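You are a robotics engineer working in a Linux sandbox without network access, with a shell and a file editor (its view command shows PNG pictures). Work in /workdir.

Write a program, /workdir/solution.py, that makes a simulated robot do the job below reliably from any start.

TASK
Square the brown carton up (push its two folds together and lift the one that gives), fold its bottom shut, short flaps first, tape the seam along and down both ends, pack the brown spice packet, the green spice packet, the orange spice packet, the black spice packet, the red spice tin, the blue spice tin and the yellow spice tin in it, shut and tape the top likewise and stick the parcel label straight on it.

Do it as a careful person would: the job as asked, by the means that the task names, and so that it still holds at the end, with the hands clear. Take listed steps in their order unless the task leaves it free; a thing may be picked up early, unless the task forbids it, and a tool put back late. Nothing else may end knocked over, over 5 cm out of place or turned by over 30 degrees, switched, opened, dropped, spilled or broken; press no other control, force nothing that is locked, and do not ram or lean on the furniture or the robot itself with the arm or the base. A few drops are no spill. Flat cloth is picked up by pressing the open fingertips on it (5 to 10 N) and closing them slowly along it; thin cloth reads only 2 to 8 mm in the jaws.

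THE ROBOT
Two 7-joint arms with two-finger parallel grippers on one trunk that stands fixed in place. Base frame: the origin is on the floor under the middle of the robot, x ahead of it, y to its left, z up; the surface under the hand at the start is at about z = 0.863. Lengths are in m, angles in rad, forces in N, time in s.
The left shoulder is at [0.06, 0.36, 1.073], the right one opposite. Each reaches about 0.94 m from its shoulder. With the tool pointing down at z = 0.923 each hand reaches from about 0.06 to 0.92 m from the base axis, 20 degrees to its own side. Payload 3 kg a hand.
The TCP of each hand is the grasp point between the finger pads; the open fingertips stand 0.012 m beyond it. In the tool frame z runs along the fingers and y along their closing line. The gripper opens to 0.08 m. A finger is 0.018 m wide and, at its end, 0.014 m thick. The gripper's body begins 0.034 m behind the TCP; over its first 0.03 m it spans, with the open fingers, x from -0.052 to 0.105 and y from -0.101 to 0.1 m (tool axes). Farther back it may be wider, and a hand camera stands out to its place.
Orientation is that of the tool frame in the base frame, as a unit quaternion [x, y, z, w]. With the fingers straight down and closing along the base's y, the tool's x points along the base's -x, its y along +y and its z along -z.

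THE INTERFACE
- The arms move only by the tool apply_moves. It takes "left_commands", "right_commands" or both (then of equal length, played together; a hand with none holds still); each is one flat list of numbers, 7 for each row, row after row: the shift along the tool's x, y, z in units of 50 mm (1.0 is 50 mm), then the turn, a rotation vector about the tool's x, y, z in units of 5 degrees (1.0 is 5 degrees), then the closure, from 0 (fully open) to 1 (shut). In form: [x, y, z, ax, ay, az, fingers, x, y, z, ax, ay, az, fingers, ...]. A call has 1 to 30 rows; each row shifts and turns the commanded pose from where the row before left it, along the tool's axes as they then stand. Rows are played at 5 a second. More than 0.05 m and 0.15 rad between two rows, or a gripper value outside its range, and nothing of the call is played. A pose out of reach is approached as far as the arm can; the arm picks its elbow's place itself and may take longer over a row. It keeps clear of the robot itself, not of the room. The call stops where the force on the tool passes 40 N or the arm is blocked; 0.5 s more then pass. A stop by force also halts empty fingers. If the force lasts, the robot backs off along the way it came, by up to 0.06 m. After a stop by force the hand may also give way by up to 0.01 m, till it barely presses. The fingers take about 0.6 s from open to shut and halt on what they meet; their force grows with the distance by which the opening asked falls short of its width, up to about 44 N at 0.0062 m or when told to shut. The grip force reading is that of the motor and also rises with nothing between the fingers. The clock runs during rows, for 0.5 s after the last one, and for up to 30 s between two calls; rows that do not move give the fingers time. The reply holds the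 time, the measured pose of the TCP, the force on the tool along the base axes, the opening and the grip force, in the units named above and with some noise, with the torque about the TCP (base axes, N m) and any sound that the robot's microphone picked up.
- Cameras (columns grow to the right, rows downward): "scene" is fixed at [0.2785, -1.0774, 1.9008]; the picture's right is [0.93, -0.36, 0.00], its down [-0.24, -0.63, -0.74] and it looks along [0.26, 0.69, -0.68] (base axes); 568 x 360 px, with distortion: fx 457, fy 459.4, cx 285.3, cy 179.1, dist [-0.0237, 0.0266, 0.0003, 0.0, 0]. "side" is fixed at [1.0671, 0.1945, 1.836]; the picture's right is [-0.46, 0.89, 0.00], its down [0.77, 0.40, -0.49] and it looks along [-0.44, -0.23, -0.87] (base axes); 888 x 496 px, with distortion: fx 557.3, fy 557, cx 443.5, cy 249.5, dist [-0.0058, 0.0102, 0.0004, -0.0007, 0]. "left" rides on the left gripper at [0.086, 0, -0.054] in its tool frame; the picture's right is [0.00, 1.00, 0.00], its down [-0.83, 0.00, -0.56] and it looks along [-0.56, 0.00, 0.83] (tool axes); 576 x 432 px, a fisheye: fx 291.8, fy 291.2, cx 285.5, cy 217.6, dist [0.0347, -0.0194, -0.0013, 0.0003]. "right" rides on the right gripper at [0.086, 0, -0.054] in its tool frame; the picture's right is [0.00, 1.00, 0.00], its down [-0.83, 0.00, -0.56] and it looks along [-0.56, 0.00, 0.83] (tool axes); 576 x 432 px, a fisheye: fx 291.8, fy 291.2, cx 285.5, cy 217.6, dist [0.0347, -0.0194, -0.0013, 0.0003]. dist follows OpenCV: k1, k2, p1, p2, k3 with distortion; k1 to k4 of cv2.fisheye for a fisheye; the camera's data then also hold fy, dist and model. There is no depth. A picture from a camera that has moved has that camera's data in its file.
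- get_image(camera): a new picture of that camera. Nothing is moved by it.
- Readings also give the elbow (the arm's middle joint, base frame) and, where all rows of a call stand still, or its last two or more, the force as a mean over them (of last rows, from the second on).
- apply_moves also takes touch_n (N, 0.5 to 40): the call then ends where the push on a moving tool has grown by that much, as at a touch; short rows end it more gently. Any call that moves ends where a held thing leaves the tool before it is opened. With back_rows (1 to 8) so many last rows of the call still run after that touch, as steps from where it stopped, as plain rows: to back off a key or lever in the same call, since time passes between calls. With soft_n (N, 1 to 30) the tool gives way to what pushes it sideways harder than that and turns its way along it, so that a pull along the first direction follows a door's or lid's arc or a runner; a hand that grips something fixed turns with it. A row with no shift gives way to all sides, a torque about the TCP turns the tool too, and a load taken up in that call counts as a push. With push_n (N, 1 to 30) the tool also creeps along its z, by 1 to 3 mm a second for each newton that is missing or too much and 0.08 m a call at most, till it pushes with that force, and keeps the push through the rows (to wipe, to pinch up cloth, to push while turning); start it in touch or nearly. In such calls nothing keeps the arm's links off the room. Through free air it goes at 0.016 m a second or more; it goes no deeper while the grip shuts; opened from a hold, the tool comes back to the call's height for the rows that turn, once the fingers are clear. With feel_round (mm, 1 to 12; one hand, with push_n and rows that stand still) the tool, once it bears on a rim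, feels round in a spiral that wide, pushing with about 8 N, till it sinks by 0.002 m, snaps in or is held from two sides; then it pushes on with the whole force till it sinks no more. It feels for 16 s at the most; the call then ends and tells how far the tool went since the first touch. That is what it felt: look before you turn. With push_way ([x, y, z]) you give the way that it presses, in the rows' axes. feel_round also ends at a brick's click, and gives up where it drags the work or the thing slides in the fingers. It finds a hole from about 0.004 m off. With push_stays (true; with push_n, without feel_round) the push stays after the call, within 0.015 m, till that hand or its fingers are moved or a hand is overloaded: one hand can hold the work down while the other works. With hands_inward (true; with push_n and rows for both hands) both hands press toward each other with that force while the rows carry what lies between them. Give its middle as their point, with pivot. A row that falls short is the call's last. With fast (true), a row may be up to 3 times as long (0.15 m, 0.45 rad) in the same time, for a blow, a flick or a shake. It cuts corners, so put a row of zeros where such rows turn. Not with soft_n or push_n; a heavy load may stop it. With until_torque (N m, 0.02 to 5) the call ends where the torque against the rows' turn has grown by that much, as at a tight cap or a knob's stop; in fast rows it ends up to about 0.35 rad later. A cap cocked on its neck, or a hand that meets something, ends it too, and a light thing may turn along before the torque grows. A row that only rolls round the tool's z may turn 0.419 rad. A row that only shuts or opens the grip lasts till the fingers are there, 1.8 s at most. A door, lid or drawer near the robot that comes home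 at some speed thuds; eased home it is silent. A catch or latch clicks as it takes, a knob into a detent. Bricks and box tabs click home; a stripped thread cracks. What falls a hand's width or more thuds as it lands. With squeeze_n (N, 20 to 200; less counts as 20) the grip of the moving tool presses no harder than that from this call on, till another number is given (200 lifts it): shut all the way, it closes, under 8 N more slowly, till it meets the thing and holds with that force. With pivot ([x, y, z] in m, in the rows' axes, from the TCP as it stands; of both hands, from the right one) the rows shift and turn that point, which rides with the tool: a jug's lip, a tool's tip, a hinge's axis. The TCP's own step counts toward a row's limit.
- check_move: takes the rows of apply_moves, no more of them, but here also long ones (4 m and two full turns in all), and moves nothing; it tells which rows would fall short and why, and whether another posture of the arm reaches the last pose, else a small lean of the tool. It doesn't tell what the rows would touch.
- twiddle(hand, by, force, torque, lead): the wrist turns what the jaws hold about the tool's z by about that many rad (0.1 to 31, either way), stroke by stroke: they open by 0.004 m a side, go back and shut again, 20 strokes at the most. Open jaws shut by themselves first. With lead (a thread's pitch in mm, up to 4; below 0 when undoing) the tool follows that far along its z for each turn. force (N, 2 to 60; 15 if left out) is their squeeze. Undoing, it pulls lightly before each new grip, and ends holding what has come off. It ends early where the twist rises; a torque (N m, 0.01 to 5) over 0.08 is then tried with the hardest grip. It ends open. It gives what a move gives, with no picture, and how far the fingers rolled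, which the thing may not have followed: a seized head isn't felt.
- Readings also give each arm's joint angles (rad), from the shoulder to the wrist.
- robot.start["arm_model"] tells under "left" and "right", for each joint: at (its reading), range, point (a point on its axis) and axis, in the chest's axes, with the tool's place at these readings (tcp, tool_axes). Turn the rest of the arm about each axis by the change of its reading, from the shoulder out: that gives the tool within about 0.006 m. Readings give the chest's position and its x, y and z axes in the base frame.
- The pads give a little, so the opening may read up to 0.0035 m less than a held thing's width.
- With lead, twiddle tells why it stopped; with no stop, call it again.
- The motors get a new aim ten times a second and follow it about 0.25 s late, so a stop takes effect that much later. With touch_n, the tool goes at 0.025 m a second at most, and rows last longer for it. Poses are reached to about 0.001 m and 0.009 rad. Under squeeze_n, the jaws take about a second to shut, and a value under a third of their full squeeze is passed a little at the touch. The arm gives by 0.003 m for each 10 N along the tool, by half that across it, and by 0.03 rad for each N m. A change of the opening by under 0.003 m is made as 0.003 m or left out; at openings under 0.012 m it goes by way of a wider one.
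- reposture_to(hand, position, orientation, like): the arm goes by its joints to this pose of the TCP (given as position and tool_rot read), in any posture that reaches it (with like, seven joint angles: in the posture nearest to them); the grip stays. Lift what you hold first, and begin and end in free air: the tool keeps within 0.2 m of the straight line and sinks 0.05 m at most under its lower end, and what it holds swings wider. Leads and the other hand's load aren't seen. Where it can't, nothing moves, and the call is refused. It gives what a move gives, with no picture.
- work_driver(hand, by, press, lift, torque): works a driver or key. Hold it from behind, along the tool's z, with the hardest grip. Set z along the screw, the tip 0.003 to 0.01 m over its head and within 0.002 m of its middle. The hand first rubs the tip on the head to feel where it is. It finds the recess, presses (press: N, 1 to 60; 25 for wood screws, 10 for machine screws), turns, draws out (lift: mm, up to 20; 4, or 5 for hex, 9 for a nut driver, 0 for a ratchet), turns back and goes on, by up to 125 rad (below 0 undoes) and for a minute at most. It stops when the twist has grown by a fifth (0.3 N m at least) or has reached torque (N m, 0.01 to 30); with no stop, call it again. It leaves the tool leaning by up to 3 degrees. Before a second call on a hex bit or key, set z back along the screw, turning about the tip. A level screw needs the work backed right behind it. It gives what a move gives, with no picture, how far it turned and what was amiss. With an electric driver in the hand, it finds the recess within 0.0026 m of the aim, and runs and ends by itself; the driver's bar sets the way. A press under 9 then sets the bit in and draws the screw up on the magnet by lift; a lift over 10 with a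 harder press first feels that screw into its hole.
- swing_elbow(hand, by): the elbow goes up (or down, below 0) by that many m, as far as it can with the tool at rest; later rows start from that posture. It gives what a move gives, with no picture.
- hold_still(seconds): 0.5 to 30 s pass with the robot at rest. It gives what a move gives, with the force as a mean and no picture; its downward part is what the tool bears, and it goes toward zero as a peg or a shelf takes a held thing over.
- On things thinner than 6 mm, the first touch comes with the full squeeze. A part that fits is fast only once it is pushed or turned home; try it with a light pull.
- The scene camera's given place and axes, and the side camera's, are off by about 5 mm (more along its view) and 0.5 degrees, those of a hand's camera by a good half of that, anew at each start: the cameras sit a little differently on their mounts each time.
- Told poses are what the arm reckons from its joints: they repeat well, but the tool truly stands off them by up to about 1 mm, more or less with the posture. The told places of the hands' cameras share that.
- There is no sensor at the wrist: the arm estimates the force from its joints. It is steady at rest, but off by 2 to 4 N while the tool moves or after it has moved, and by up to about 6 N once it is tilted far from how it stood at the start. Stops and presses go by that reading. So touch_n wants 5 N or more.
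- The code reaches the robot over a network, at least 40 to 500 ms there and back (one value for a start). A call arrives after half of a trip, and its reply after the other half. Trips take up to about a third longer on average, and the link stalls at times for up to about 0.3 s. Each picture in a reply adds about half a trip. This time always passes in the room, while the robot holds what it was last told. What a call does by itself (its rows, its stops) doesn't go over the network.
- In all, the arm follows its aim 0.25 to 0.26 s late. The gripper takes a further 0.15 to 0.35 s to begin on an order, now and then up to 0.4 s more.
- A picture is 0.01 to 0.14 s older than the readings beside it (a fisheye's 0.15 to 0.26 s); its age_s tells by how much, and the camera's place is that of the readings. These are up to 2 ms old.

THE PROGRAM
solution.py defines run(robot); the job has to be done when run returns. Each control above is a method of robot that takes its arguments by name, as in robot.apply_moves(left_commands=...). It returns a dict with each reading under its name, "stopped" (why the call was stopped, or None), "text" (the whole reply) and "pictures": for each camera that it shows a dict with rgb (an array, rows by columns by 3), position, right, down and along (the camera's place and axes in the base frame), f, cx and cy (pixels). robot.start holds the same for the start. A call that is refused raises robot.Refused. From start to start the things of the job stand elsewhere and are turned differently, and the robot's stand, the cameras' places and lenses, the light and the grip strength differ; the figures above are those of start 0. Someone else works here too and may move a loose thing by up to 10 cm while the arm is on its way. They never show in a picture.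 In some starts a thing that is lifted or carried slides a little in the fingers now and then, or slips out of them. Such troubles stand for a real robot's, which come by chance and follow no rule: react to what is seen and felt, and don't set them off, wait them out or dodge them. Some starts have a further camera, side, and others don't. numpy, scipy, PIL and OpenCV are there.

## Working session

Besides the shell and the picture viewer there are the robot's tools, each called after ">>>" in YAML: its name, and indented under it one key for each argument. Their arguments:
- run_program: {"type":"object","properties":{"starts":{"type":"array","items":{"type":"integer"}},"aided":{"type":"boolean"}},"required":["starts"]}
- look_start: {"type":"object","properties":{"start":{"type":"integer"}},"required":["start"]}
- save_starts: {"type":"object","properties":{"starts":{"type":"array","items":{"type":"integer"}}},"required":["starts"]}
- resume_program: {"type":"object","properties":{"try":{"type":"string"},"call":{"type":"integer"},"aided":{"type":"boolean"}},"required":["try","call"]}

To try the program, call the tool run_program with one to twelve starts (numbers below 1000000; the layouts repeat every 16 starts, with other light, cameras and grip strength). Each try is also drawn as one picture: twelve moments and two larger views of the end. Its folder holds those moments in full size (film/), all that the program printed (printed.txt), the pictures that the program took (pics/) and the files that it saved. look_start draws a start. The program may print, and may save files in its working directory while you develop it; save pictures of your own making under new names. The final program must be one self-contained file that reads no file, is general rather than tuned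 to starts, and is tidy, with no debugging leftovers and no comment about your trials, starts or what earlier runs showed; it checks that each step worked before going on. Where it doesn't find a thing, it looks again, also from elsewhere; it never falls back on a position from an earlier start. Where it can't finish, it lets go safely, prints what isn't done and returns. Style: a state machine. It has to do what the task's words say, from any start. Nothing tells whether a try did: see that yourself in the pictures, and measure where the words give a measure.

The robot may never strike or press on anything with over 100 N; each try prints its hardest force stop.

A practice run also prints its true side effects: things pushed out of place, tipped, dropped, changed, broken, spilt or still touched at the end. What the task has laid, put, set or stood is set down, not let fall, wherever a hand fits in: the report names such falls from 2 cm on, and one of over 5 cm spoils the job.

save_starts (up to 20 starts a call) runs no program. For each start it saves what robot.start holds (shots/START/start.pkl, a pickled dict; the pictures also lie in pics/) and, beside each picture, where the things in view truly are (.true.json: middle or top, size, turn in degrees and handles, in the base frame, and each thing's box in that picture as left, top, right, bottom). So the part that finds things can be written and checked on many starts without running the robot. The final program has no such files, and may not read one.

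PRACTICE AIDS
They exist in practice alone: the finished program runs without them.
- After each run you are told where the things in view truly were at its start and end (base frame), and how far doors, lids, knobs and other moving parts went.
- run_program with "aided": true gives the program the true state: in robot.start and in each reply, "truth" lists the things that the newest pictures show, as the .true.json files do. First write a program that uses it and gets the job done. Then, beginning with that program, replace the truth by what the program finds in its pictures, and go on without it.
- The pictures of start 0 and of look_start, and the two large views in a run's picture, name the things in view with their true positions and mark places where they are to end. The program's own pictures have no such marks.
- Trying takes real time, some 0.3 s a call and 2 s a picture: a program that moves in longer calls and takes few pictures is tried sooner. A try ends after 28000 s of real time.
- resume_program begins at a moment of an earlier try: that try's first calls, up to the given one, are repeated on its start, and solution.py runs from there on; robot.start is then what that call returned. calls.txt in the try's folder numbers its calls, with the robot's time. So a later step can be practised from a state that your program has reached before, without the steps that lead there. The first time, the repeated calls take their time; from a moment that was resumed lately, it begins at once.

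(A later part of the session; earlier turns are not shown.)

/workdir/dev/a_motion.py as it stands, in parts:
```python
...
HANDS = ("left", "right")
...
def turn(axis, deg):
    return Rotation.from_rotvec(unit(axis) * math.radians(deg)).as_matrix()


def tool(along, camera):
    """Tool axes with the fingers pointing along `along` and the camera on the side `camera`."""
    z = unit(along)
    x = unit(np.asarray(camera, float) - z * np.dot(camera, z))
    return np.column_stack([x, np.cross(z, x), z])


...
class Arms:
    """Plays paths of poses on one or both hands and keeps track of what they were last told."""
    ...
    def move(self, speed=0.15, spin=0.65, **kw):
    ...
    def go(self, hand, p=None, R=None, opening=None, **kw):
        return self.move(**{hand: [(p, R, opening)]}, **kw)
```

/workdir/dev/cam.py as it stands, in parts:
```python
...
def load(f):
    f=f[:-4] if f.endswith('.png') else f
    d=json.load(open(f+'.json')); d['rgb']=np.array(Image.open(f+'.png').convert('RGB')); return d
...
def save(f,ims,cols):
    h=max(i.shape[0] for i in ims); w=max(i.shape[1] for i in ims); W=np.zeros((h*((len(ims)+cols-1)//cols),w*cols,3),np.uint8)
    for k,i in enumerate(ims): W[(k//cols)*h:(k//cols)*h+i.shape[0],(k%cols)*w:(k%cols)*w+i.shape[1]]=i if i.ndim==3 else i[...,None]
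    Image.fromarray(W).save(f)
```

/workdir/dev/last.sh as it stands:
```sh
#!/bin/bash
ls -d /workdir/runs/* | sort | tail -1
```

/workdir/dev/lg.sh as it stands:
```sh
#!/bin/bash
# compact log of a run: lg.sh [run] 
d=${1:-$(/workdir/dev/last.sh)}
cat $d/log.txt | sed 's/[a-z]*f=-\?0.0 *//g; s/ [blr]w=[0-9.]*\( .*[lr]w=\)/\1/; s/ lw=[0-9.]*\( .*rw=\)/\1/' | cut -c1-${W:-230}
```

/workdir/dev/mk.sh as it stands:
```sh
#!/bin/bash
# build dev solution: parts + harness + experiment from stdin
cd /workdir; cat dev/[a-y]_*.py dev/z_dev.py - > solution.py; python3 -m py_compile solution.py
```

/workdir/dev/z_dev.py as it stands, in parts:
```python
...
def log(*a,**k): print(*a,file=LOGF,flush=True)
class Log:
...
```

```bash
cd /workdir; cat dev/cam.py dev/mont.py; sed -n '/^def run/,$p' solution.py; cat runs/008_start12/calls.txt | tail -20; ls runs/008_start12 runs/008_start12/film
```

```text
import json, numpy as np, cv2
from PIL import Image
def load(f):
    f=f[:-4] if f.endswith('.png') else f
    d=json.load(open(f+'.json')); d['rgb']=np.array(Image.open(f+'.png').convert('RGB')); return d
def project(c,P):
    P=np.asarray(P,float); d=P-np.array(c['position'])
    x,y,z=d@np.array(c['right']),d@np.array(c['down']),d@np.array(c['along'])
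    k=c['dist']
    if c['model']=='fisheye':
        r=np.hypot(x,y); th=np.arctan2(r,z); t2=th*th
        s=th*(1+t2*(k[0]+t2*(k[1]+t2*(k[2]+t2*k[3]))))/np.maximum(r,1e-9); u,v=x*s,y*s; ok=th<1.12
    else:
        ok=z>0.02; z=np.maximum(z,0.02); a,b=x/z,y/z; r2=a*a+b*b; ok&=r2<1.5
        s=1+r2*(k[0]+r2*(k[1]+r2*k[4])); u=a*s+2*k[2]*a*b+k[3]*(r2+2*a*a); v=b*s+k[2]*(r2+2*b*b)+2*k[3]*a*b
    return np.stack([np.where(ok,u*c['f']+c['cx'],-99),np.where(ok,v*c['fy']+c['cy'],-99)],-1)
def ray(c,uv):
    p=np.array(uv,float).reshape(-1,1,2); K=np.array([[c['f'],0,c['cx']],[0,c['fy'],c['cy']],[0,0,1]])
    q=(cv2.fisheye.undistortPoints(p,K,np.array(c['dist'],float)) if c['model']=='fisheye' else cv2.undistortPoints(p,K,np.array(c['dist'],float))).reshape(-1,2)
    d=q[:,:1]*np.array(c['right'])+q[:,1:]*np.array(c['down'])+np.array(c['along']); return d/np.linalg.norm(d,axis=1,keepdims=True)
def plane(c,o,a,b,na,nb,res):
    "image with rows along a, columns along b, from origin o"
    i,j=np.mgrid[0:na,0:nb]; P=np.array(o)+i[...,None]*res*np.array(a)+j[...,None]*res*np.array(b)
    m=project(c,P).astype(np.float32); return cv2.remap(c['rgb'],m[...,0],m[...,1],cv2.INTER_CUBIC)
def top(c,z,x0,x1,y0,y1,res,grid=None):
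    im=plane(c,[x1,y1,z],[-1,0,0],[0,-1,0],int(round((x1-x0)/res)),int(round((y1-y0)/res)),res).copy()
    if grid:
        o=im.copy()
        for x in np.arange(np.ceil(x0/grid),x1/grid)*grid:
            r=int(round((x1-x)/res)); cv2.line(o,(0,r),(im.shape[1],r),(0,255,255),1); cv2.putText(im,'%.2f'%x,(0,r-2),0,0.35,(255,0,0)); cv2.putText(o,'%.2f'%x,(0,r-2),0,0.35,(255,0,0))
        for y in np.arange(np.ceil(y0/grid),y1/grid)*grid:
            r=int(round((y1-y)/res)); cv2.line(o,(r,0),(r,im.shape[0]),(0,255,255),1); cv2.putText(im,'%.2f'%y,(r+1,10),0,0.35,(255,0,0)); cv2.putText(o,'%.2f'%y,(r+1,10),0,0.35,(255,0,0))
        im=cv2.addWeighted(im,0.7,o,0.3,0)
    return im
def save(f,ims,cols):
    h=max(i.shape[0] for i in ims); w=max(i.shape[1] for i in ims); W=np.zeros((h*((len(ims)+cols-1)//cols),w*cols,3),np.uint8)
    for k,i in enumerate(ims): W[(k//cols)*h:(k//cols)*h+i.shape[0],(k%cols)*w:(k%cols)*w+i.shape[1]]=i if i.ndim==3 else i[...,None]
    Image.fromarray(W).save(f)
import sys,glob
from PIL import Image, ImageDraw
# usage: mont.py out cols scale files... ; suffix :r rotates
out,cols,sc=sys.argv[1],int(sys.argv[2]),float(sys.argv[3])
ims=[]
for f in sys.argv[4:]:
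    r=f.endswith(':r'); f=f[:-2] if r else f
    im=Image.open(f).convert('RGB')
    if r: im=im.rotate(180)
    im=im.resize((int(im.width*sc),int(im.height*sc)),Image.LANCZOS)
    ImageDraw.Draw(im).text((4,4),f.split('/')[-1],fill=(255,255,0)); ims.append(im)
w=max(i.width for i in ims);h=max(i.height for i in ims)
W=Image.new('RGB',(w*cols,h*((len(ims)+cols-1)//cols)))
for k,im in enumerate(ims): W.paste(im,((k%cols)*w,(k//cols)*h))
W.save(out)
def run(robot):
    r=Log(robot); a=Arms(r); T=0.863
    r.get_image(camera='right')
    for k in range(3): a.go('right',a.aim['right'][0]+0.01*Z,speed=0.02)
    a.go('right',a.aim['right'][0]+0.06*Z,speed=0.05)
    for k in range(3): r.hold_still(seconds=10)
    r.get_image(camera='scene')
23 28.9 s apply_moves
24 30.2 s apply_moves
25 31.6 s apply_moves
26 33.0 s apply_moves
27 34.3 s apply_moves
28 37.3 s apply_moves
29 40.3 s apply_moves
30 40.3 s get_image
31 42.1 s apply_moves
32 43.9 s apply_moves
33 44.0 s get_image
34 45.4 s apply_moves
35 46.8 s apply_moves
36 48.1 s apply_moves
37 48.2 s get_image
38 49.6 s apply_moves
39 50.6 s apply_moves
40 51.9 s apply_moves
41 72.5 s hold_still
42 72.6 s get_image
runs/008_start12:
calls.txt
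film
film.png
log.txt
pics
printed.txt
solution.py

runs/008_start12/film:
00_0s.png
01_6s.png
02_17s.png
03_21s.png
04_26s.png
05_26s.png
06_37s.png
07_40s.png
08_44s.png
09_48s.png
10_73s.png
11_73s.png
```

>>> resume_program:
  try: "runs/008_start12"
  call: 42
  aided: true

```text
start 12: the program ran to its end; ended at 110 s after 9 calls; force stops 2, the hardest at 55 N; side effects: none; picture: runs/010_start12/film.png
truly, at the start (base frame, m): brown carton middle [0.602, 0.064, 0.865], turned -101.0 degrees; spice packet middle [0.744, 0.444, 0.882], turned 120.0 degrees; brown carton inside top [0.558, 0.072, 0.951], turned -101.0 degrees; spice packet middle [0.47, 0.273, 0.882], turned -100.0 degrees; spice packet middle [0.468, 0.425, 0.882], turned 10.0 degrees; spice packet middle [0.712, 0.275, 0.882], turned -146.0 degrees; spice tin middle [0.392, 0.135, 0.882], turned -170.0 degrees; spice tin middle [0.362, 0.234, 0.882], turned -122.0 degrees; spice tin middle [0.604, 0.298, 0.882], turned -111.0 degrees; parcel label middle [0.671, -0.505, 0.938], turned -93.0 degrees; brown carton back top flap middle [0.663, -0.12, 0.875], turned to 0.0 degrees (shut 90.0, open 0.0); brown carton back wall middle [0.571, -0.103, 0.875], turned to 178.0 degrees (shut 90.0, open 0.0); brown carton right top flap middle [0.653, -0.154, 0.868], turned to -0.0 degrees (shut 90.0, open 0.0); brown carton front top flap middle [0.694, 0.047, 0.865], turned to 0.0 degrees (shut 90.0, open 0.0); brown carton back bottom flap middle [0.479, -0.086, 0.875], turned to 0.0 degrees (shut 90.0, open 0.0); brown carton left top flap middle [0.697, 0.082, 0.872], turned to 0.0 degrees (shut 90.0, open 0.0)
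truly, at the end (base frame, m): brown carton middle [0.591, 0.0, 0.865], turned -101.0 degrees; spice packet middle [0.744, 0.444, 0.882], turned 120.0 degrees; spice packet middle [0.47, 0.273, 0.882], turned -100.0 degrees; spice packet middle [0.468, 0.425, 0.882], turned 10.0 degrees; spice packet middle [0.712, 0.275, 0.882], turned -146.0 degrees; spice tin middle [0.392, 0.135, 0.882], turned -170.0 degrees; spice tin middle [0.362, 0.234, 0.882], turned -122.0 degrees; spice tin middle [0.604, 0.298, 0.882], turned -111.0 degrees; parcel label middle [0.671, -0.505, 0.938], turned -93.0 degrees; brown carton left wall middle [0.609, 0.1, 0.95], turned to 76.2 degrees (shut 90.0, open 0.0); brown carton left top flap middle [0.698, 0.083, 0.95], turned to 0.0 degrees (shut 90.0, open 0.0); brown carton left bottom flap middle [0.521, 0.116, 0.95], turned to 0.0 degrees (shut 90.0, open 0.0); brown carton back wall middle [0.583, -0.04, 1.034], turned to 103.8 degrees (shut 90.0, open 0.0); brown carton back top flap middle [0.675, -0.057, 1.034], turned to 0.1 degrees (shut 90.0, open 0.0); brown carton back bottom flap middle [0.491, -0.023, 1.034], turned to 0.1 degrees (shut 90.0, open 0.0); brown carton right wall middle [0.565, -0.14, 0.949], turned to 76.2 degrees (shut 90.0, open 0.0)
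truly, parts that move: brown carton back top flap turns from 90 (shut) to 0 (open) degrees: 0 at the start, 0 to 0.1 on the way, 0.1 at the end; brown carton back wall turns from 90 (shut) to 0 (open) degrees: 178 at the start, 45 to 178 on the way, 103.8 at the end; brown carton right top flap turns from 90 (shut) to 0 (open) degrees: -0 at the start, -0 to -0 on the way, -0 at the end; brown carton front top flap turns from 90 (shut) to 0 (open) degrees: 0 at the start, 0 to 0 on the way, 0 at the end; brown carton back bottom flap turns from 90 (shut) to 0 (open) degrees: 0 at the start, 0 to 0.1 on the way, 0.1 at the end; brown carton left top flap turns from 90 (shut) to 0 (open) degrees: 0 at the start, 0 to 0 on the way, 0 at the end; brown carton left wall turns from 90 (shut) to 0 (open) degrees: 49.7 at the start, 39.1 to 135 on the way, 76.2 at the end; brown carton right wall turns from 90 (shut) to 0 (open) degrees: 49.7 at the start, 39.1 to 135 on the way, 76.2 at the end
```

```bash
cd /workdir
python3 - <<'E'
import json,glob,pickle
T={}
for f in sorted(glob.glob('shots/3/pics/*.true.json')):
    d=json.load(open(f)); 
    for t in (d if isinstance(d,list) else d.get('things',d)):
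        T[t['name']+str([round(x,2) for x in t.get('centre',t.get('top',[]))])]=t
for k,t in T.items(): print({a:b for a,b in t.items() if a!='box'})
E
ls v | head -50
```

```text
{'name': 'brown carton', 'centre': [0.559, -0.065, 0.865], 'size': [0.24, 0.101, 0.004], 'yaw': -160.0, 'tilt': 0, 'foot_top_z': [0.863, 0.866]}
{'name': 'spice packet', 'centre': [0.725, 0.085, 0.882], 'size': [0.07, 0.044, 0.038], 'yaw': -144.0, 'tilt': 0, 'foot_top_z': [0.863, 0.901]}
{'name': 'brown carton inside', 'top': [0.544, -0.023, 0.951], 'size': [0.228, 0.158], 'yaw': -160.0}
{'name': 'spice packet', 'centre': [0.529, 0.157, 0.882], 'size': [0.07, 0.044, 0.038], 'yaw': -87.0, 'tilt': 0, 'foot_top_z': [0.863, 0.901]}
{'name': 'spice packet', 'centre': [0.482, 0.28, 0.882], 'size': [0.07, 0.044, 0.038], 'yaw': 118.0, 'tilt': 0, 'foot_top_z': [0.863, 0.901]}
{'name': 'spice packet', 'centre': [0.761, 0.348, 0.882], 'size': [0.07, 0.044, 0.038], 'yaw': 143.0, 'tilt': 0, 'foot_top_z': [0.863, 0.901]}
{'name': 'spice tin', 'centre': [0.496, 0.448, 0.882], 'size': [0.048, 0.048, 0.039], 'yaw': -153.0, 'tilt': 0, 'foot_top_z': [0.863, 0.902]}
{'name': 'spice tin', 'centre': [0.625, 0.27, 0.882], 'size': [0.048, 0.048, 0.039], 'yaw': -81.0, 'tilt': 0, 'foot_top_z': [0.863, 0.902]}
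{'name': 'spice tin', 'centre': [0.645, 0.346, 0.882], 'size': [0.048, 0.048, 0.039], 'yaw': 117.0, 'tilt': 0, 'foot_top_z': [0.863, 0.902]}
{'name': 'parcel label', 'centre': [0.698, -0.513, 0.938], 'size': [0.076, 0.114, 0.0], 'yaw': -82.0, 'tilt': 0, 'foot_top_z': [0.937, 0.939]}
{'name': 'brown carton left wall', 'centre': [0.592, -0.053, 0.872], 'moves': 'turns', 'axis': [-0.34, 0.94, 0.0], 'pivot': [0.513, -0.082, 0.873], 'now': 2.0, 'shut_open': [90.0, 0.0]}
{'name': 'brown carton left top flap', 'centre': [0.623, -0.137, 0.872], 'handles': [[0.635, -0.17, 0.872]], 'moves': 'turns', 'axis': [0.94, 0.34, -0.03], 'pivot': [0.608, -0.097, 0.872], 'now': 0.0, 'shut_open': [90.0, 0.0]}
{'name': 'brown carton front top flap', 'centre': [0.592, -0.153, 0.865], 'handles': [[0.603, -0.186, 0.865]], 'moves': 'turns', 'axis': [-0.94, -0.34, 0.0], 'pivot': [0.577, -0.112, 0.865], 'now': 0.0, 'shut_open': [90.0, 0.0]}
{'name': 'brown carton left bottom flap', 'centre': [0.562, 0.032, 0.872], 'handles': [[0.524, 0.055, 0.873]], 'moves': 'turns', 'axis': [-0.94, -0.34, 0.03], 'pivot': [0.576, -0.009, 0.872], 'now': 0.0, 'shut_open': [90.0, 0.0]}
{'name': 'brown carton front bottom flap', 'centre': [0.527, 0.023, 0.865], 'handles': [[0.552, 0.069, 0.865]], 'moves': 'turns', 'axis': [0.94, 0.34, 0.0], 'pivot': [0.542, -0.017, 0.865], 'now': 0.0, 'shut_open': [90.0, 0.0]}
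{'name': 'brown carton back wall', 'centre': [0.4, -0.123, 0.875], 'moves': 'turns', 'axis': [-0.34, 0.94, 0.0], 'pivot': [0.287, -0.164, 0.873], 'now': 178.0, 'shut_open': [90.0, 0.0]}
a.png
all_right.png
all_scene.png
all_side.png
b.png
```

```bash
cd /workdir; python3 - <<'E'
import json,glob,pickle,numpy as np,cv2,sys
sys.path.insert(0,'dev'); import cam
def truth(s):
    T={}
    for f in sorted(glob.glob('shots/%d/pics/*.true.json'%s)):
        d=json.load(open(f))
        for t in (d if isinstance(d,list) else d.get('things',d)):
            T[t['name']+str([round(x,2) for x in t.get('centre',t.get('top',[]))])]=t
    return list(T.values())
names=set()
for s in range(16):
    names|={t['name'] for t in truth(s)}
print(names)
ims=[]
for s in range(16):
    cs=[cam.load(f) for f in sorted(glob.glob('shots/%d/pics/*.png'%s))]
    fs=sorted(glob.glob('shots/%d/pics/*.png'%s))
    c=[c for c,f in zip(cs,fs) if 'scene' in f][0]
    im=cam.top(c,0.863,0.15,1.15,-0.8,0.6,0.003,grid=0.2)
    cv2.putText(im,str(s),(200,30),0,0.8,(255,255,0),2); ims.append(im)
cam.save('v/a.png',ims,4)
E
```

```text
{'brown carton', 'brown carton left wall', 'brown carton right top flap', 'red tape gun', 'brown carton back top flap', 'brown carton right bottom flap', 'brown carton back bottom flap', 'brown carton left bottom flap', 'brown carton back wall', 'brown carton inside', 'spice packet', 'spice tin', 'brown carton right wall', 'carton leaflet', 'brown carton front top flap', 'brown carton left top flap', 'parcel label', 'brown carton front bottom flap'}
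```

View /workdir/v/a.png

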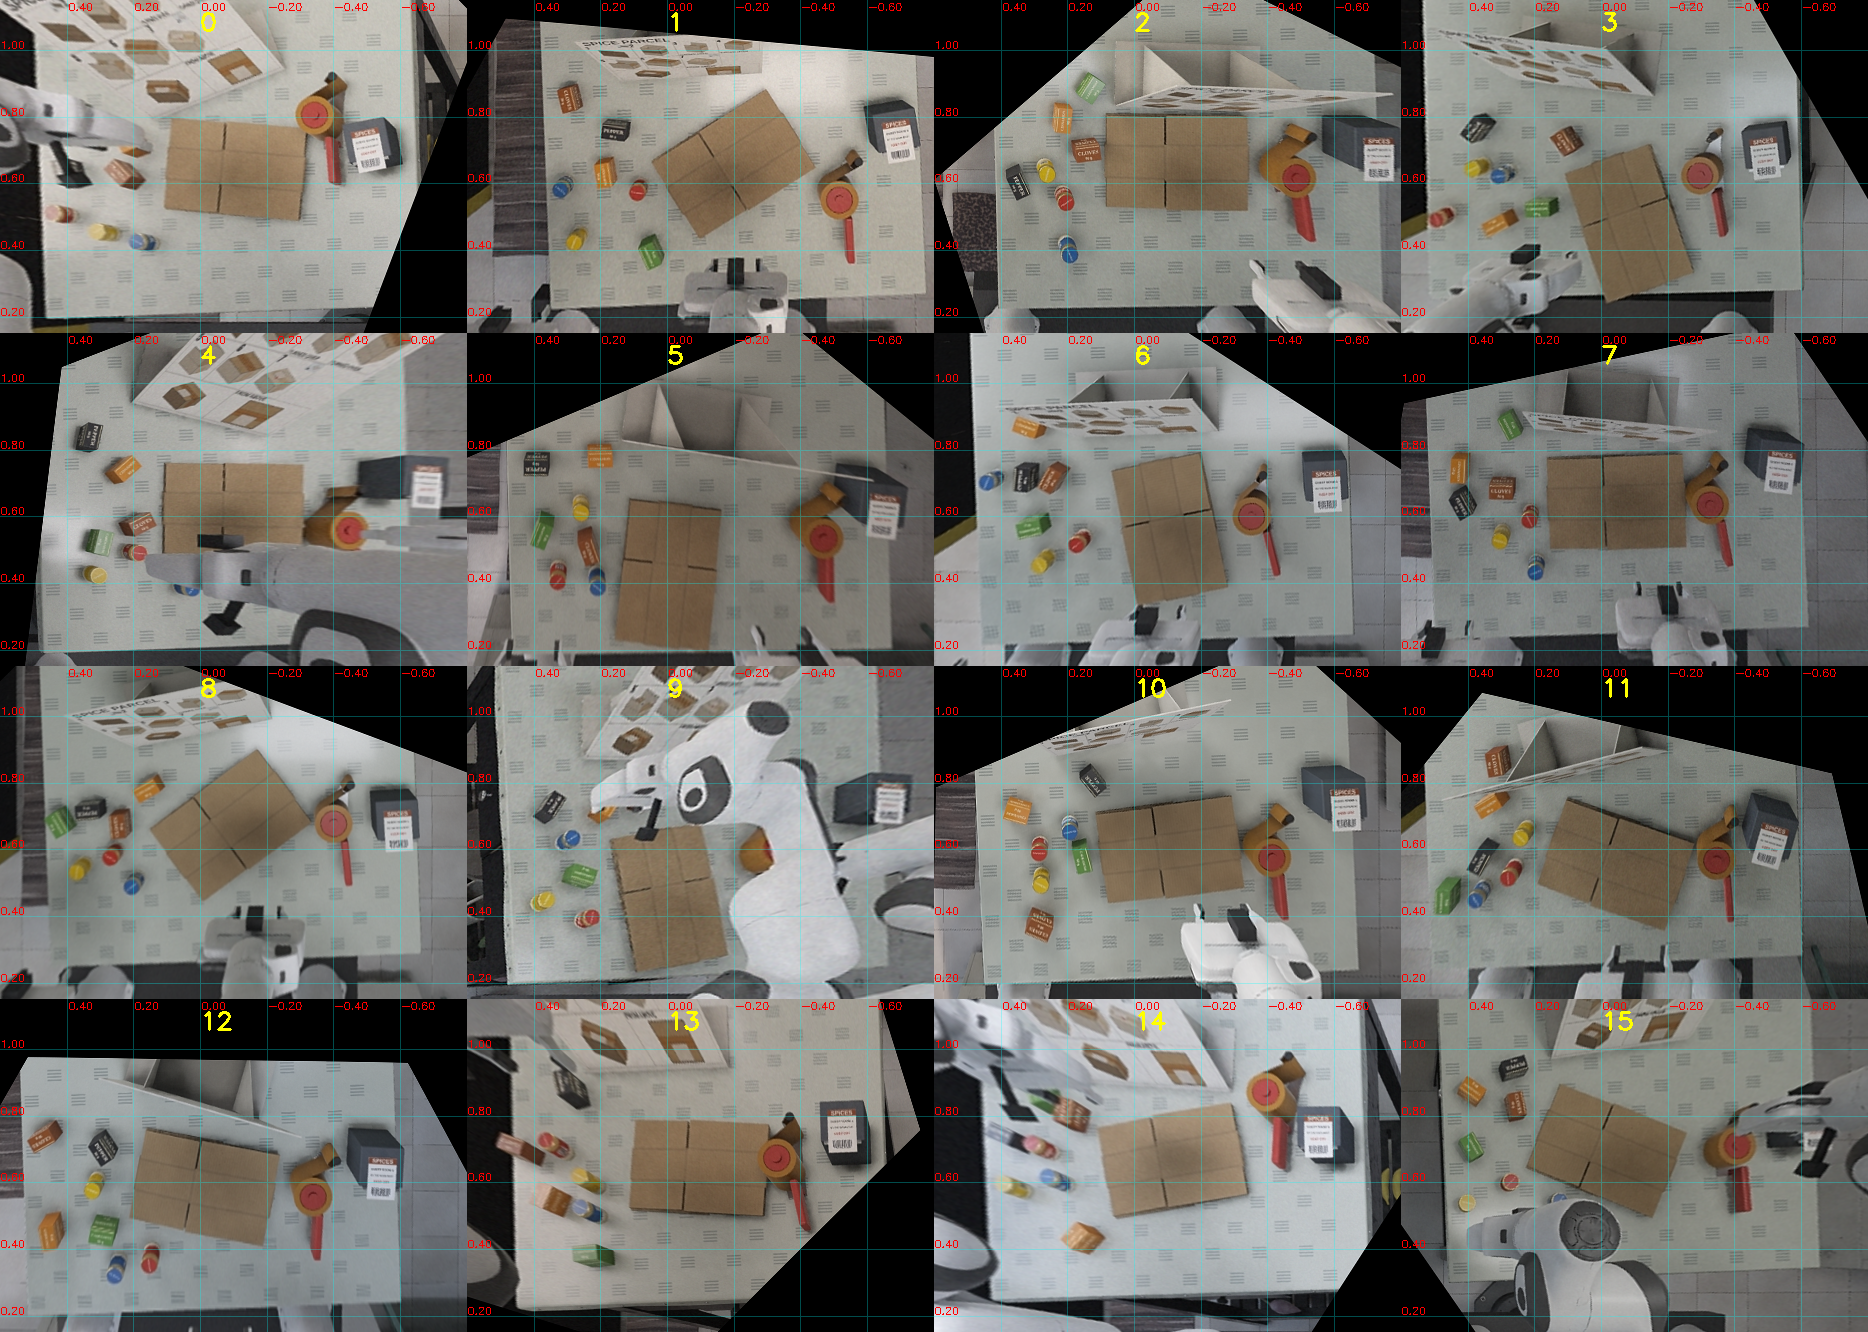

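```bash
cd /workdir; tail -3 runs/010_start12/calls.txt; dev/lg.sh; python3 - <<'E'
import pickle,numpy as np
s=pickle.load(open('shots/12/start.pkl','rb'))
print(s.keys())
import pprint; pprint.pprint(s['arm_model'],width=200,compact=True)
E
```

```text
49 99.1 s hold_still
50 109.7 s hold_still
51 109.7 s get_image
#1 img right C(0.591,0.000,0.865) y-101 t0 rw=89.8
#2  t74 R(0.5675,-0.1279,1.0572) F(-1.1,3.2,-1.4) o0.0500 C(0.591,0.000,0.865) y-101 t0 bbf=0.1 btf=0.1 rw=79.9  
#3  t75 R(0.5677,-0.1282,1.0675) F(-0.8,2.0,-0.8) o0.0500 C(0.591,0.000,0.865) y-101 t0 bbf=0.1 btf=0.1 rw=76.2  
#4  t76 R(0.5675,-0.1281,1.0775) F(-1.1,1.8,-1.2) o0.0500 C(0.591,0.000,0.865) y-101 t0 bbf=0.1 btf=0.1 rw=76.2  
#5  t78 R(0.5672,-0.1282,1.1378) F(-0.4,2.3,-1.3) o0.0500 C(0.591,0.000,0.865) y-101 t0 bbf=0.1 btf=0.1 rw=76.2  
#6 hold_still t88 L(0.6251,0.1792,0.8965) F(-0.5,-3.3,-1.9) o0.0500 R(0.5671,-0.1281,1.1373) F(-0.4,2.5,-1.2) o0.0500 C(0.591,0.000,0.865) y-101 t0 bbf=0.1 btf=0.1 rw=76.2  
#7 hold_still t99 L(0.6251,0.1792,0.8965) F(-0.6,-3.2,-1.9) o0.0500 R(0.5671,-0.1281,1.1373) F(-0.4,2.6,-1.2) o0.0500 C(0.591,0.000,0.865) y-101 t0 bbf=0.1 btf=0.1 rw=76.2  
#8 hold_still t110 L(0.6251,0.1792,0.8965) F(-0.6,-3.3,-1.8) o0.0500 R(0.5671,-0.1281,1.1373) F(-0.5,2.5,-1.3) o0.0500 C(0.591,0.000,0.865) y-101 t0 bbf=0.1 btf=0.1 rw=76.2  
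#9 img scene C(0.591,0.000,0.865) y-101 t0 bbf=0.1 btf=0.1 rw=76.2
dict_keys(['stopped', 'text', 't', 'left_position', 'left_tool_rot', 'left_ft_force', 'left_torque', 'left_opening', 'left_grip_force', 'left_joint angles', 'left_elbow', 'right_position', 'right_tool_rot', 'right_ft_force', 'right_torque', 'right_opening', 'right_grip_force', 'right_joint angles', 'right_elbow', 'chest position', 'chest axes', 'pictures', 'arm_model'])
{'left': {'at': [-0.07383, -0.38153, -0.02827, 2.11831, -0.0103, 1.40447, -0.09844],
          'axis': [[0.0, 0.0, -1.0], [-0.0737, 0.9973, 0.0], [0.3713, 0.0274, -0.9281], [-0.0998, 0.995, -0.0105], [-0.9815, -0.0967, 0.1653], [-0.0981, 0.9952, -0.0003], [-0.0003, 0.0003, 1.0]],
          'point': [[0.06, 0.36, 0.0], [0.06, 0.36, 0.0], [-0.0573, 0.3513, 0.2933], [0.0188, 0.3593, 0.324], [0.4092, 0.3986, 0.3419], [0.4092, 0.3986, 0.3419], [0.4968, 0.4072, 0.2349]],
          'range': [[-2.86234, 2.86234], [-1.72788, 1.72788], [-2.86234, 2.86234], [0.10472, 3.03687], [-2.86234, 2.86234], [-0.57596, 3.12414], [-3.64774, 2.07694]],
          'slides': [False, False, False, False, False, False, False],
          'tcp': [0.4968, 0.4072, 0.1349],
          'tool_axes': [[-1.0, 0.0002, -0.0003], [0.0002, 1.0, -0.0003], [0.0003, -0.0003, -1.0]]},
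 'right': {'at': [0.40457, 0.27279, 0.09233, 1.38265, -0.02513, 1.48772, 0.49567],
           'axis': [[0.0, 0.0, 1.0], [-0.3936, 0.9193, 0.0], [0.2477, 0.106, 0.963], [-0.4736, 0.8804, 0.0248], [0.8766, 0.4739, -0.0834], [-0.4756, 0.8797, -0.0002], [-0.0002, -0.0003, -1.0]],
           'point': [[0.06, -0.36, 0.0], [0.06, -0.36, 0.0], [0.1383, -0.3265, 0.3043], [0.208, -0.2884, 0.2822], [0.5516, -0.1049, 0.3324], [0.5516, -0.1049, 0.3324], [0.629, -0.0631, 0.2253]],
           'range': [[-2.86234, 2.86234], [-1.72788, 1.72788], [-2.86234, 2.86234], [0.10472, 3.03687], [-2.86234, 2.86234], [-0.57596, 3.12414], [-3.64774, 2.07694]],
           'slides': [False, False, False, False, False, False, False],
           'tcp': [0.629, -0.0631, 0.1253],
           'tool_axes': [[-1.0, 0.0001, 0.0002], [0.0001, 1.0, -0.0003], [-0.0002, -0.0003, -1.0]]}}
```

```bash
cd /workdir; cat > dev/kin.py <<'E'
import pickle,numpy as np,math
from scipy.spatial.transform import Rotation as Ro
_s=pickle.load(open('/workdir/shots/12/start.pkl','rb'))
CH=np.array(_s['chest position'])
def rot(a,t):
    x,y,z=a; c,s=math.cos(t),math.sin(t); C=1-c
    return np.array([[c+x*x*C,x*y*C-z*s,x*z*C+y*s],[y*x*C+z*s,c+y*y*C,y*z*C-x*s],[z*x*C-y*s,z*y*C+x*s,c+z*z*C]])
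class Arm:
    def __init__(s,h):
        m=_s['arm_model'][h]; s.at=np.array(m['at']); s.ax=np.array(m['axis']); s.ax/=np.linalg.norm(s.ax,axis=1)[:,None]
        s.pt=np.array(m['point'])+CH; s.tcp=np.array(m['tcp'])+CH; s.R=Ro.from_matrix(np.array(m['tool_axes']).T).as_matrix(); s.rg=np.array(m['range']); s.h=h
    def fk(s,q):
        R=np.eye(3); t=np.zeros(3); P=[];A=[]
        for i in range(7):
            P.append(R@s.pt[i]+t); A.append(R@s.ax[i])
            Q=rot(s.ax[i],q[i]-s.at[i]); t=t+R@(s.pt[i]-Q@s.pt[i]); R=R@Q
        return R@s.tcp+t,R@s.R,np.array(P),np.array(A)
    def ik(s,p,R,q,it=60,pull=0.0):
        q=np.array(q,float); mid=s.rg.mean(1); half=(s.rg[:,1]-s.rg[:,0])/2
        for k in range(it):
            c,C,P,A=s.fk(q); e=np.r_[p-c,0.3*Ro.from_matrix(R@C.T).as_rotvec()]
            if np.linalg.norm(e)<2e-4 and (pull==0 or k>10): return q,True
            J=np.r_[np.cross(A,c-P).T,0.3*A.T]; Ji=J.T@np.linalg.inv(J@J.T+1e-4*np.eye(6))
            d=Ji@e
            if pull and k<10:
                u=(q-mid)/half; d+=(np.eye(7)-Ji@J)@(-pull*u**7)
            m=np.abs(d).max(); q=np.clip(q+d*min(1,0.4/max(m,1e-9)),s.rg[:,0],s.rg[:,1])
        return q,np.linalg.norm(e)<1e-3
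    def margin(s,q): return np.minimum(q-s.rg[:,0],s.rg[:,1]-q).min()
    def sols(s,p,R,n=40,seed=0):
        g=np.random.default_rng(seed); o=[]
        for _ in range(n):
            q,ok=s.ik(p,R,g.uniform(s.rg[:,0],s.rg[:,1]),pull=0.3)
            if ok: o.append(q)
        return sorted(o,key=lambda q:-s.margin(q))
    def show(s,q):
        c,C,P,A=s.fk(q); return 'q=%s m=%.2f elb=%s wr=%s'%(np.round(q,2).tolist(),s.margin(q),np.round(P[3],2).tolist(),np.round(P[4],2).tolist())
ARM={h:Arm(h) for h in('left','right')}
def follow(h,poses,q,pull=0.2):
    a=ARM[h]; o=[]
    for p,R in poses:
        q,ok=a.ik(np.array(p,float),R,q,pull=pull); o.append((q,ok))
    return o
E
python3 - <<'E'
import sys; sys.path.insert(0,'dev')
from kin import *; from a_motion import *
a=ARM['left']; print(a.fk(a.at)[:2])
for h,y in(('left',0.12),('right',-0.12)):
  for x in (0.48,0.6):
    for pit in (20,35,45):
        R=tool([np.cos(np.radians(pit)),0,-np.sin(np.radians(pit))],Z)
        S=ARM[h].sols(np.array([x,y,0.965]),R,30)
        print(h,x,pit,len(S)); 
        for q in S[:3]: print('   ',ARM[h].show(q))
  break
E
```

```text
(array([0.497 , 0.4073, 1.2079]), array([[-9.99999935e-01,  2.00044978e-04,  2.99969967e-04],
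       [ 1.99954978e-04,  9.99999935e-01, -3.00029967e-04],
       [-3.00029967e-04, -2.99969967e-04, -9.99999910e-01]]))
left 0.48 20 17
    q=[-0.64, -0.33, 1.33, 2.65, -2.22, 0.6, -0.24] m=0.39 elb=[0.04, 0.25, 1.38] wr=[0.31, 0.14, 1.12]
    q=[-0.61, -0.3, 1.29, 2.65, -2.22, 0.62, -0.27] m=0.39 elb=[0.05, 0.25, 1.38] wr=[0.31, 0.14, 1.12]
    q=[0.06, -0.11, 0.61, 2.68, -2.22, 0.78, -0.41] m=0.36 elb=[0.09, 0.31, 1.39] wr=[0.31, 0.16, 1.11]
left 0.48 35 17
    q=[-0.79, -0.42, 1.33, 2.54, -2.14, 0.17, -0.37] m=0.50 elb=[0.04, 0.22, 1.37] wr=[0.36, 0.15, 1.15]
    q=[0.1, -0.13, 0.46, 2.61, -2.02, 0.46, -0.68] m=0.43 elb=[0.09, 0.32, 1.4] wr=[0.35, 0.18, 1.14]
    q=[0.97, -0.13, -0.4, 2.62, -2.02, 0.55, -0.75] m=0.41 elb=[0.11, 0.35, 1.4] wr=[0.35, 0.18, 1.14]
left 0.48 45 13
    q=[0.09, -0.12, 0.4, 2.59, -1.73, 0.3, -1.01] m=0.45 elb=[0.09, 0.32, 1.4] wr=[0.37, 0.19, 1.14]
    q=[0.89, -0.12, -0.39, 2.6, -1.75, 0.39, -1.04] m=0.44 elb=[0.11, 0.35, 1.4] wr=[0.37, 0.2, 1.14]
    q=[0.96, -0.13, -0.46, 2.6, -1.75, 0.4, -1.04] m=0.44 elb=[0.11, 0.35, 1.4] wr=[0.36, 0.2, 1.14]
left 0.6 20 14
    q=[1.03, 0.19, -0.53, 2.34, -2.38, 0.64, -0.37] m=0.49 elb=[0.16, 0.27, 1.37] wr=[0.43, 0.15, 1.11]
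    q=[0.37, 0.16, 0.12, 2.36, -2.38, 0.72, -0.46] m=0.49 elb=[0.18, 0.3, 1.37] wr=[0.43, 0.16, 1.11]
    q=[1.1, 0.2, -0.61, 2.34, -2.38, 0.63, -0.36] m=0.48 elb=[0.16, 0.27, 1.37] wr=[0.43, 0.15, 1.11]
left 0.6 35 17
    q=[-0.05, 0.17, 0.47, 2.28, -2.09, 0.45, -0.82] m=0.75 elb=[0.19, 0.33, 1.37] wr=[0.46, 0.18, 1.13]
    q=[0.99, 0.19, -0.59, 2.25, -2.11, 0.31, -0.68] m=0.75 elb=[0.17, 0.28, 1.37] wr=[0.47, 0.18, 1.14]
    q=[1.03, 0.2, -0.63, 2.25, -2.11, 0.3, -0.67] m=0.75 elb=[0.17, 0.28, 1.37] wr=[0.47, 0.17, 1.14]
left 0.6 45 16
    q=[-0.06, 0.18, 0.44, 2.27, -1.73, 0.32, -1.19] m=0.77 elb=[0.19, 0.33, 1.37] wr=[0.48, 0.2, 1.13]
    q=[-0.57, 0.28, 0.98, 2.28, -1.78, 0.45, -1.23] m=0.76 elb=[0.21, 0.37, 1.36] wr=[0.47, 0.2, 1.13]
    q=[-0.74, 0.37, 1.17, 2.29, -1.81, 0.54, -1.26] m=0.75 elb=[0.22, 0.4, 1.36] wr=[0.47, 0.2, 1.13]
```

```bash
cd /workdir; dev/mk.sh <<'E'
def run(robot):
    r=Log(robot); a=Arms(r); T=0.863
    C=np.array([0.591,0.0,T]); e=turn(Z,-101)@X; b=np.cross(e,Z); ph=math.radians(76.2)
    w=e*math.cos(ph)+Z*math.sin(ph)
    pit=30
    d=-b*math.cos(math.radians(pit))-Z*math.sin(math.radians(pit))
    R=tool(d,Z)
    PL=C-0.1215*e+0.0035*Z+0.11*w+(0.1355-0.014)*b
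    PR=PL+0.243*e
    a.go('left',a.aim['left'][0]+0.2*Z-0.02*e)
    a.move(left=[(PL+0.02*b+0.22*Z-0.05*e,tool(-Z,-e),0.08)],right=[(PR+0.02*b+0.22*Z+0.05*e,tool(-Z,e),0.08)])
    a.move(left=[(PL+0.02*b+0.22*Z-0.03*e,tool(-Z,-b))],right=[(PR+0.02*b+0.22*Z+0.03*e,tool(-Z,-b))])
    log(r.start['left_joint angles'],a.last['left_joint angles'],a.last['right_joint angles'])
    a.move(left=[(PL+0.07*b+0.14*Z,R)],right=[(PR+0.07*b+0.14*Z,R)])
    log(a.last['left_joint angles'],a.last['right_joint angles'])
    a.move(left=[(PL+0.05*b+0.03*Z,R)],right=[(PR+0.05*b+0.03*Z,R)])
    log(a.last['left_joint angles'],a.last['right_joint angles'])
    r.get_image(camera='scene');r.get_image(camera='left')
    a.move(left=[(PL,R)],right=[(PR,R)],speed=0.08)
    r.get_image(camera='left')
    # square while closing
    sh=-0.11*math.cos(ph)*e+0.11*(1-math.sin(ph))*Z
    a.move(left=[(PL,R,0.02),(PL+sh,R,0.008),(PL+sh,R,0.0),(PL+sh,R,0.0)],right=[(PR,R,0.02),(PR+sh,R,0.008),(PR+sh,R,0.0),(PR+sh,R,0.0)],speed=0.05)
    a.move(left=[(None,None)]*4,right=[(None,None)]*4)
    r.get_image(camera='scene');r.get_image(camera='left')
    M=C+0.089*Z
    rel={h:(a.aim[h][0]-M,a.aim[h][1]) for h in HANDS}
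    M2=np.array([0.55,0.0,T+0.1355+0.01])
    def at(m,Q): return {h:(m+Q@rel[h][0],Q@rel[h][1]) for h in HANDS}
    steps=[at(M+0.03*Z,np.eye(3))]
    for k in range(1,10):
        t=k/9; ang=90*t
        z=T+0.1355*math.sin(math.radians(ang))+0.089*math.cos(math.radians(ang))+0.025
        m=M+(M2-M)*t; m[2]=z
        steps.append(at(m,turn(Z,11*t)@turn(e,-ang)))
    for s in (steps[:1],steps[1:4],steps[4:7],steps[7:]):
        a.move(**{h:[q[h] for q in s] for h in HANDS},speed=0.08,spin=0.4)
        log(a.last['left_joint angles'],a.last['right_joint angles'])
        r.get_image(camera='scene')
    a.move(**{h:[(a.aim[h][0]-0.022*Z,None)] for h in HANDS},speed=0.03)
    r.get_image(camera='scene');r.get_image(camera='left')
    log(json.dumps([{k:v for k,v in t.items() if k!='box'} for t in r.truth.values() if 'carton' in t['name']]))
E
python3 - <<'E'
import sys; sys.path.insert(0,'dev')
from a_motion import *
e=turn(Z,-101)@X; b=np.cross(e,Z); print(b,turn(e,-90)@b)
E
```

```text
[-0.98162718  0.190809    0.        ] [-2.95064397e-17  1.24299714e-17  1.00000000e+00]
```

>>> resume_program:
  try: "runs/010_start12"
  call: 51
  aided: true

```text
start 12: the program ran to its end; ended at 137 s after 24 calls; force stops 0; side effects: none; picture: runs/011_start12/film.png
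truly, at the start (base frame, m): brown carton middle [0.602, 0.064, 0.865], turned -101.0 degrees; spice packet middle [0.744, 0.444, 0.882], turned 120.0 degrees; brown carton inside top [0.558, 0.072, 0.951], turned -101.0 degrees; spice packet middle [0.47, 0.273, 0.882], turned -100.0 degrees; spice packet middle [0.468, 0.425, 0.882], turned 10.0 degrees; spice packet middle [0.712, 0.275, 0.882], turned -146.0 degrees; spice tin middle [0.392, 0.135, 0.882], turned -170.0 degrees; spice tin middle [0.362, 0.234, 0.882], turned -122.0 degrees; spice tin middle [0.604, 0.298, 0.882], turned -111.0 degrees; parcel label middle [0.671, -0.505, 0.938], turned -93.0 degrees; brown carton back top flap middle [0.663, -0.12, 0.875], turned to 0.0 degrees (shut 90.0, open 0.0); brown carton back wall middle [0.571, -0.103, 0.875], turned to 178.0 degrees (shut 90.0, open 0.0); brown carton right top flap middle [0.653, -0.154, 0.868], turned to -0.0 degrees (shut 90.0, open 0.0); brown carton front top flap middle [0.694, 0.047, 0.865], turned to 0.0 degrees (shut 90.0, open 0.0); brown carton back bottom flap middle [0.479, -0.086, 0.875], turned to 0.0 degrees (shut 90.0, open 0.0); brown carton left top flap middle [0.697, 0.082, 0.872], turned to 0.0 degrees (shut 90.0, open 0.0)
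truly, at the end (base frame, m): brown carton middle [0.591, 0.0, 0.865], turned -100.0 degrees; spice packet middle [0.744, 0.444, 0.882], turned 120.0 degrees; spice packet middle [0.47, 0.273, 0.882], turned -100.0 degrees; spice packet middle [0.468, 0.425, 0.882], turned 10.0 degrees; spice packet middle [0.712, 0.275, 0.882], turned -146.0 degrees; spice tin middle [0.392, 0.135, 0.882], turned -170.0 degrees; spice tin middle [0.362, 0.234, 0.882], turned -122.0 degrees; spice tin middle [0.604, 0.298, 0.882], turned -111.0 degrees; parcel label middle [0.671, -0.505, 0.938], turned -93.0 degrees; brown carton back wall middle [0.583, -0.041, 1.033], turned to 104.0 degrees (shut 90.0, open 0.0); brown carton back top flap middle [0.676, -0.058, 1.033], turned to 0.1 degrees (shut 90.0, open 0.0); brown carton back bottom flap middle [0.491, -0.024, 1.033], turned to 0.0 degrees (shut 90.0, open 0.0); brown carton right wall middle [0.565, -0.14, 0.949], turned to 76.0 degrees (shut 90.0, open 0.0); brown carton right top flap middle [0.654, -0.157, 0.949], turned to -0.0 degrees (shut 90.0, open 0.0); brown carton left wall middle [0.609, 0.099, 0.95], turned to 76.0 degrees (shut 90.0, open 0.0); brown carton left bottom flap middle [0.521, 0.116, 0.95], turned to 0.0 degrees (shut 90.0, open 0.0)
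truly, parts that move: brown carton back top flap turns from 90 (shut) to 0 (open) degrees: 0 at the start, 0 to 0.1 on the way, 0.1 at the end; brown carton back wall turns from 90 (shut) to 0 (open) degrees: 178 at the start, 90.2 to 178 on the way, 104 at the end; brown carton right top flap turns from 90 (shut) to 0 (open) degrees: -0 at the start, -0 to -0 on the way, -0 at the end; brown carton front top flap turns from 90 (shut) to 0 (open) degrees: 0 at the start, 0 to 0 on the way, 0 at the end; brown carton back bottom flap turns from 90 (shut) to 0 (open) degrees: 0 at the start, 0 to 0.1 on the way, 0 at the end; brown carton left top flap turns from 90 (shut) to 0 (open) degrees: 0 at the start, 0 to 0 on the way, 0 at the end; brown carton left wall turns from 90 (shut) to 0 (open) degrees: 89.8 at the start, 76 to 89.8 on the way, 76 at the end; brown carton right wall turns from 90 (shut) to 0 (open) degrees: 89.8 at the start, 76 to 89.8 on the way, 76 at the end
```

```bash
cd /workdir; W=260 dev/lg.sh; ls $(dev/last.sh)/pics
```

```text
#1  t112 L(0.6296,0.1990,1.0965) F(0.2,-3.0,-1.8) o0.0500 C(0.591,0.000,0.865) y-101 t0 bbf=0.1 btf=0.1 rw=76.2  
#2  t114 L(0.4806,0.1695,1.1936) F(-0.6,-1.2,-1.4) o0.0801 R(0.4152,-0.1668,1.1931) F(-1.6,2.8,-0.4) o0.0801 C(0.591,0.000,0.865) y-101 t0 bbf=0.1 btf=0.1 rw=76.2  
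#3  t118 L(0.4764,0.1497,1.1940) F(-0.1,-1.3,-1.7) o0.0801 R(0.4184,-0.1470,1.1935) F(-0.2,0.8,-1.3) o0.0801 C(0.591,0.000,0.865) y-101 t0 bbf=0.1 btf=0.1 rw=76.2  
[-0.061, 0.394, 0.305, 2.058, 0.428, 0.742, -1.862] [0.225, -0.305, 0.209, 2.073, 0.063, 1.37, -2.92] [0.616, -0.454, -0.063, 2.218, -0.033, 1.375, -2.384]
#4  t121 L(0.4215,0.1310,1.1128) F(1.8,-0.8,0.3) o0.0801 R(0.3763,-0.1088,1.1126) F(1.1,1.8,-0.3) o0.0801 C(0.591,0.000,0.865) y-101 t0 bbf=0.1 fbf=0.1 rw=76.2  
[-0.058, -0.799, 0.728, 2.995, -0.047, -0.169, -2.512] [0.244, -0.827, 0.625, 2.831, -0.836, 0.562, -1.484]
#5  t122 L(0.4401,0.1271,1.0093) F(-0.7,-1.0,1.5) o0.0801 R(0.3952,-0.1126,1.0027) F(-0.3,1.4,0.1) o0.0801 C(0.591,0.000,0.865) y-101 t0 bbf=0.1 fbf=0.1 rw=76.2  left hand out of reach, approached as far as the arm can: row 4 (row 4: joint 6 at its end (1 is a
[-0.651, -0.646, 1.391, 2.988, 0.079, -0.565, -2.424] [-0.195, -0.721, 1.021, 2.843, -1.168, 0.304, -0.995]
#6 img scene C(0.591,0.000,0.865) y-101 t0 bbf=0.1 fbf=0.1 rw=76.2
#7 img left C(0.591,0.000,0.865) y-101 t0 bbf=0.1 fbf=0.1 rw=76.2
#8  t123 L(0.4423,0.1277,1.0058) F(-0.1,-1.0,0.9) o0.0801 R(0.4075,-0.1152,0.9956) F(-0.6,0.6,-0.8) o0.0801 C(0.591,0.000,0.865) y-101 t0 bbf=0.1 fbf=0.1 rw=76.2  left hand out of reach, approached as far as the arm can: row 1 (row 1: joint 6 at its end (1 is 
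#9 img left C(0.591,0.000,0.865) y-101 t0 bbf=0.1 fbf=0.1 rw=76.2
#10  t124 L(0.4453,0.1281,1.0033) F(-0.6,-0.1,0.7) o0.0196 R(0.4135,-0.1154,0.9915) F(0.0,1.7,-0.6) o0.0199 C(0.591,0.000,0.865) y-101 t0 bbf=0.1 fbf=0.1 rw=76.2  left hand out of reach, approached as far as the arm can: row 1 (row 1: joint 6 at its end (1 is 
#11  t127 L(0.4454,0.1281,1.0033) F(-0.5,0.0,0.6) o0.0000 R(0.4135,-0.1154,0.9915) F(0.1,1.7,-0.5) o0.0000 C(0.591,0.000,0.865) y-101 t0 bbf=0.1 fbf=0.1 rw=76.2  
#12 img scene C(0.591,0.000,0.865) y-101 t0 bbf=0.1 fbf=0.1 rw=76.2
#13 img left C(0.591,0.000,0.865) y-101 t0 bbf=0.1 fbf=0.1 rw=76.2
#14  t128 L(0.4458,0.1281,1.0331) F(0.2,-0.1,1.4) o0.0000 R(0.4136,-0.1161,1.0209) F(0.9,2.7,-0.5) o0.0000 C(0.591,0.000,0.865) y-101 t0 bbf=0.1 fbf=0.1 rw=76.2  
[-0.515, -0.642, 1.211, 2.974, 0.031, -0.463, -2.452] [-0.211, -0.7, 0.958, 2.812, -1.182, 0.293, -1.058]
#15 img scene C(0.591,0.000,0.865) y-101 t0 bbf=0.1 fbf=0.1 rw=76.2
#16  t130 L(0.4717,0.1117,1.1608) F(0.7,-2.1,0.6) o0.0000 R(0.4474,-0.1322,1.1434) F(1.1,1.0,-0.3) o0.0000 C(0.591,0.000,0.865) y-100 t0 btf=0.1 rw=76.0  
[0.094, -0.534, 0.459, 2.478, 0.021, 0.688, -2.73] [0.463, -0.548, 0.147, 2.552, -0.389, 0.768, -2.178]
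#17 img scene C(0.591,0.000,0.865) y-100 t0 btf=0.1 rw=76.0
#18  t133 L(0.5303,0.0992,1.2209) F(-1.7,-1.0,-0.6) o0.0000 R(0.5115,-0.1439,1.2022) F(-1.0,1.9,0.3) o0.0000 C(0.591,0.000,0.865) y-100 t0 btf=0.1 rw=76.0  
[0.058, -0.066, 0.436, 1.749, 0.016, 1.473, -2.719] [0.539, -0.194, -0.084, 1.948, -0.019, 1.388, -2.62]
#19 img scene C(0.591,0.000,0.865) y-100 t0 btf=0.1 rw=76.0
#20  t135 L(0.6012,0.0966,1.1909) F(-1.4,-2.0,-1.5) o0.0000 R(0.5894,-0.1469,1.1768) F(-1.5,1.0,-0.7) o0.0000 C(0.591,0.000,0.865) y-100 t0 btf=0.1 rw=76.0  
[0.161, 0.658, 0.424, 0.817, 0.002, 2.189, -2.58] [0.421, 0.417, -0.143, 1.19, 0.213, 2.033, -2.824]
#21 img scene C(0.591,0.000,0.865) y-100 t0 btf=0.1 rw=76.0
#22  t137 L(0.6009,0.0964,1.1689) F(-1.8,-1.7,-1.8) o0.0000 R(0.5893,-0.1468,1.1545) F(-2.4,2.4,-1.0) o0.0000 C(0.591,0.000,0.865) y-100 t0 btf=0.1 rw=76.0  
#23 img scene C(0.591,0.000,0.865) y-100 t0 btf=0.1 rw=76.0
#24 img left C(0.591,0.000,0.865) y-100 t0 btf=0.1 rw=76.0
[{"name": "brown carton", "centre": [0.591, 0.0, 0.865], "size": [0.24, 0.101, 0.004], "yaw": -100.0, "tilt": 0, "foot_top_z": [0.863, 0.866]}, {"name": "brown carton left wall", "centre": [0.609, 0.099, 0.95], "moves": "turns", "axis": [-0.98, 0.18, 0.0], "pi
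071_scene.json
071_scene.png
078_scene.json
078_scene.png
079_left.json
079_left.png
081_left.json
081_left.png
084_scene.json
084_scene.png
085_left.json
085_left.png
087_scene.json
087_scene.png
089_scene.json
089_scene.png
091_scene.json
091_scene.png
093_scene.json
093_scene.png
095_scene.json
095_scene.png
096_left.json
096_left.png
```

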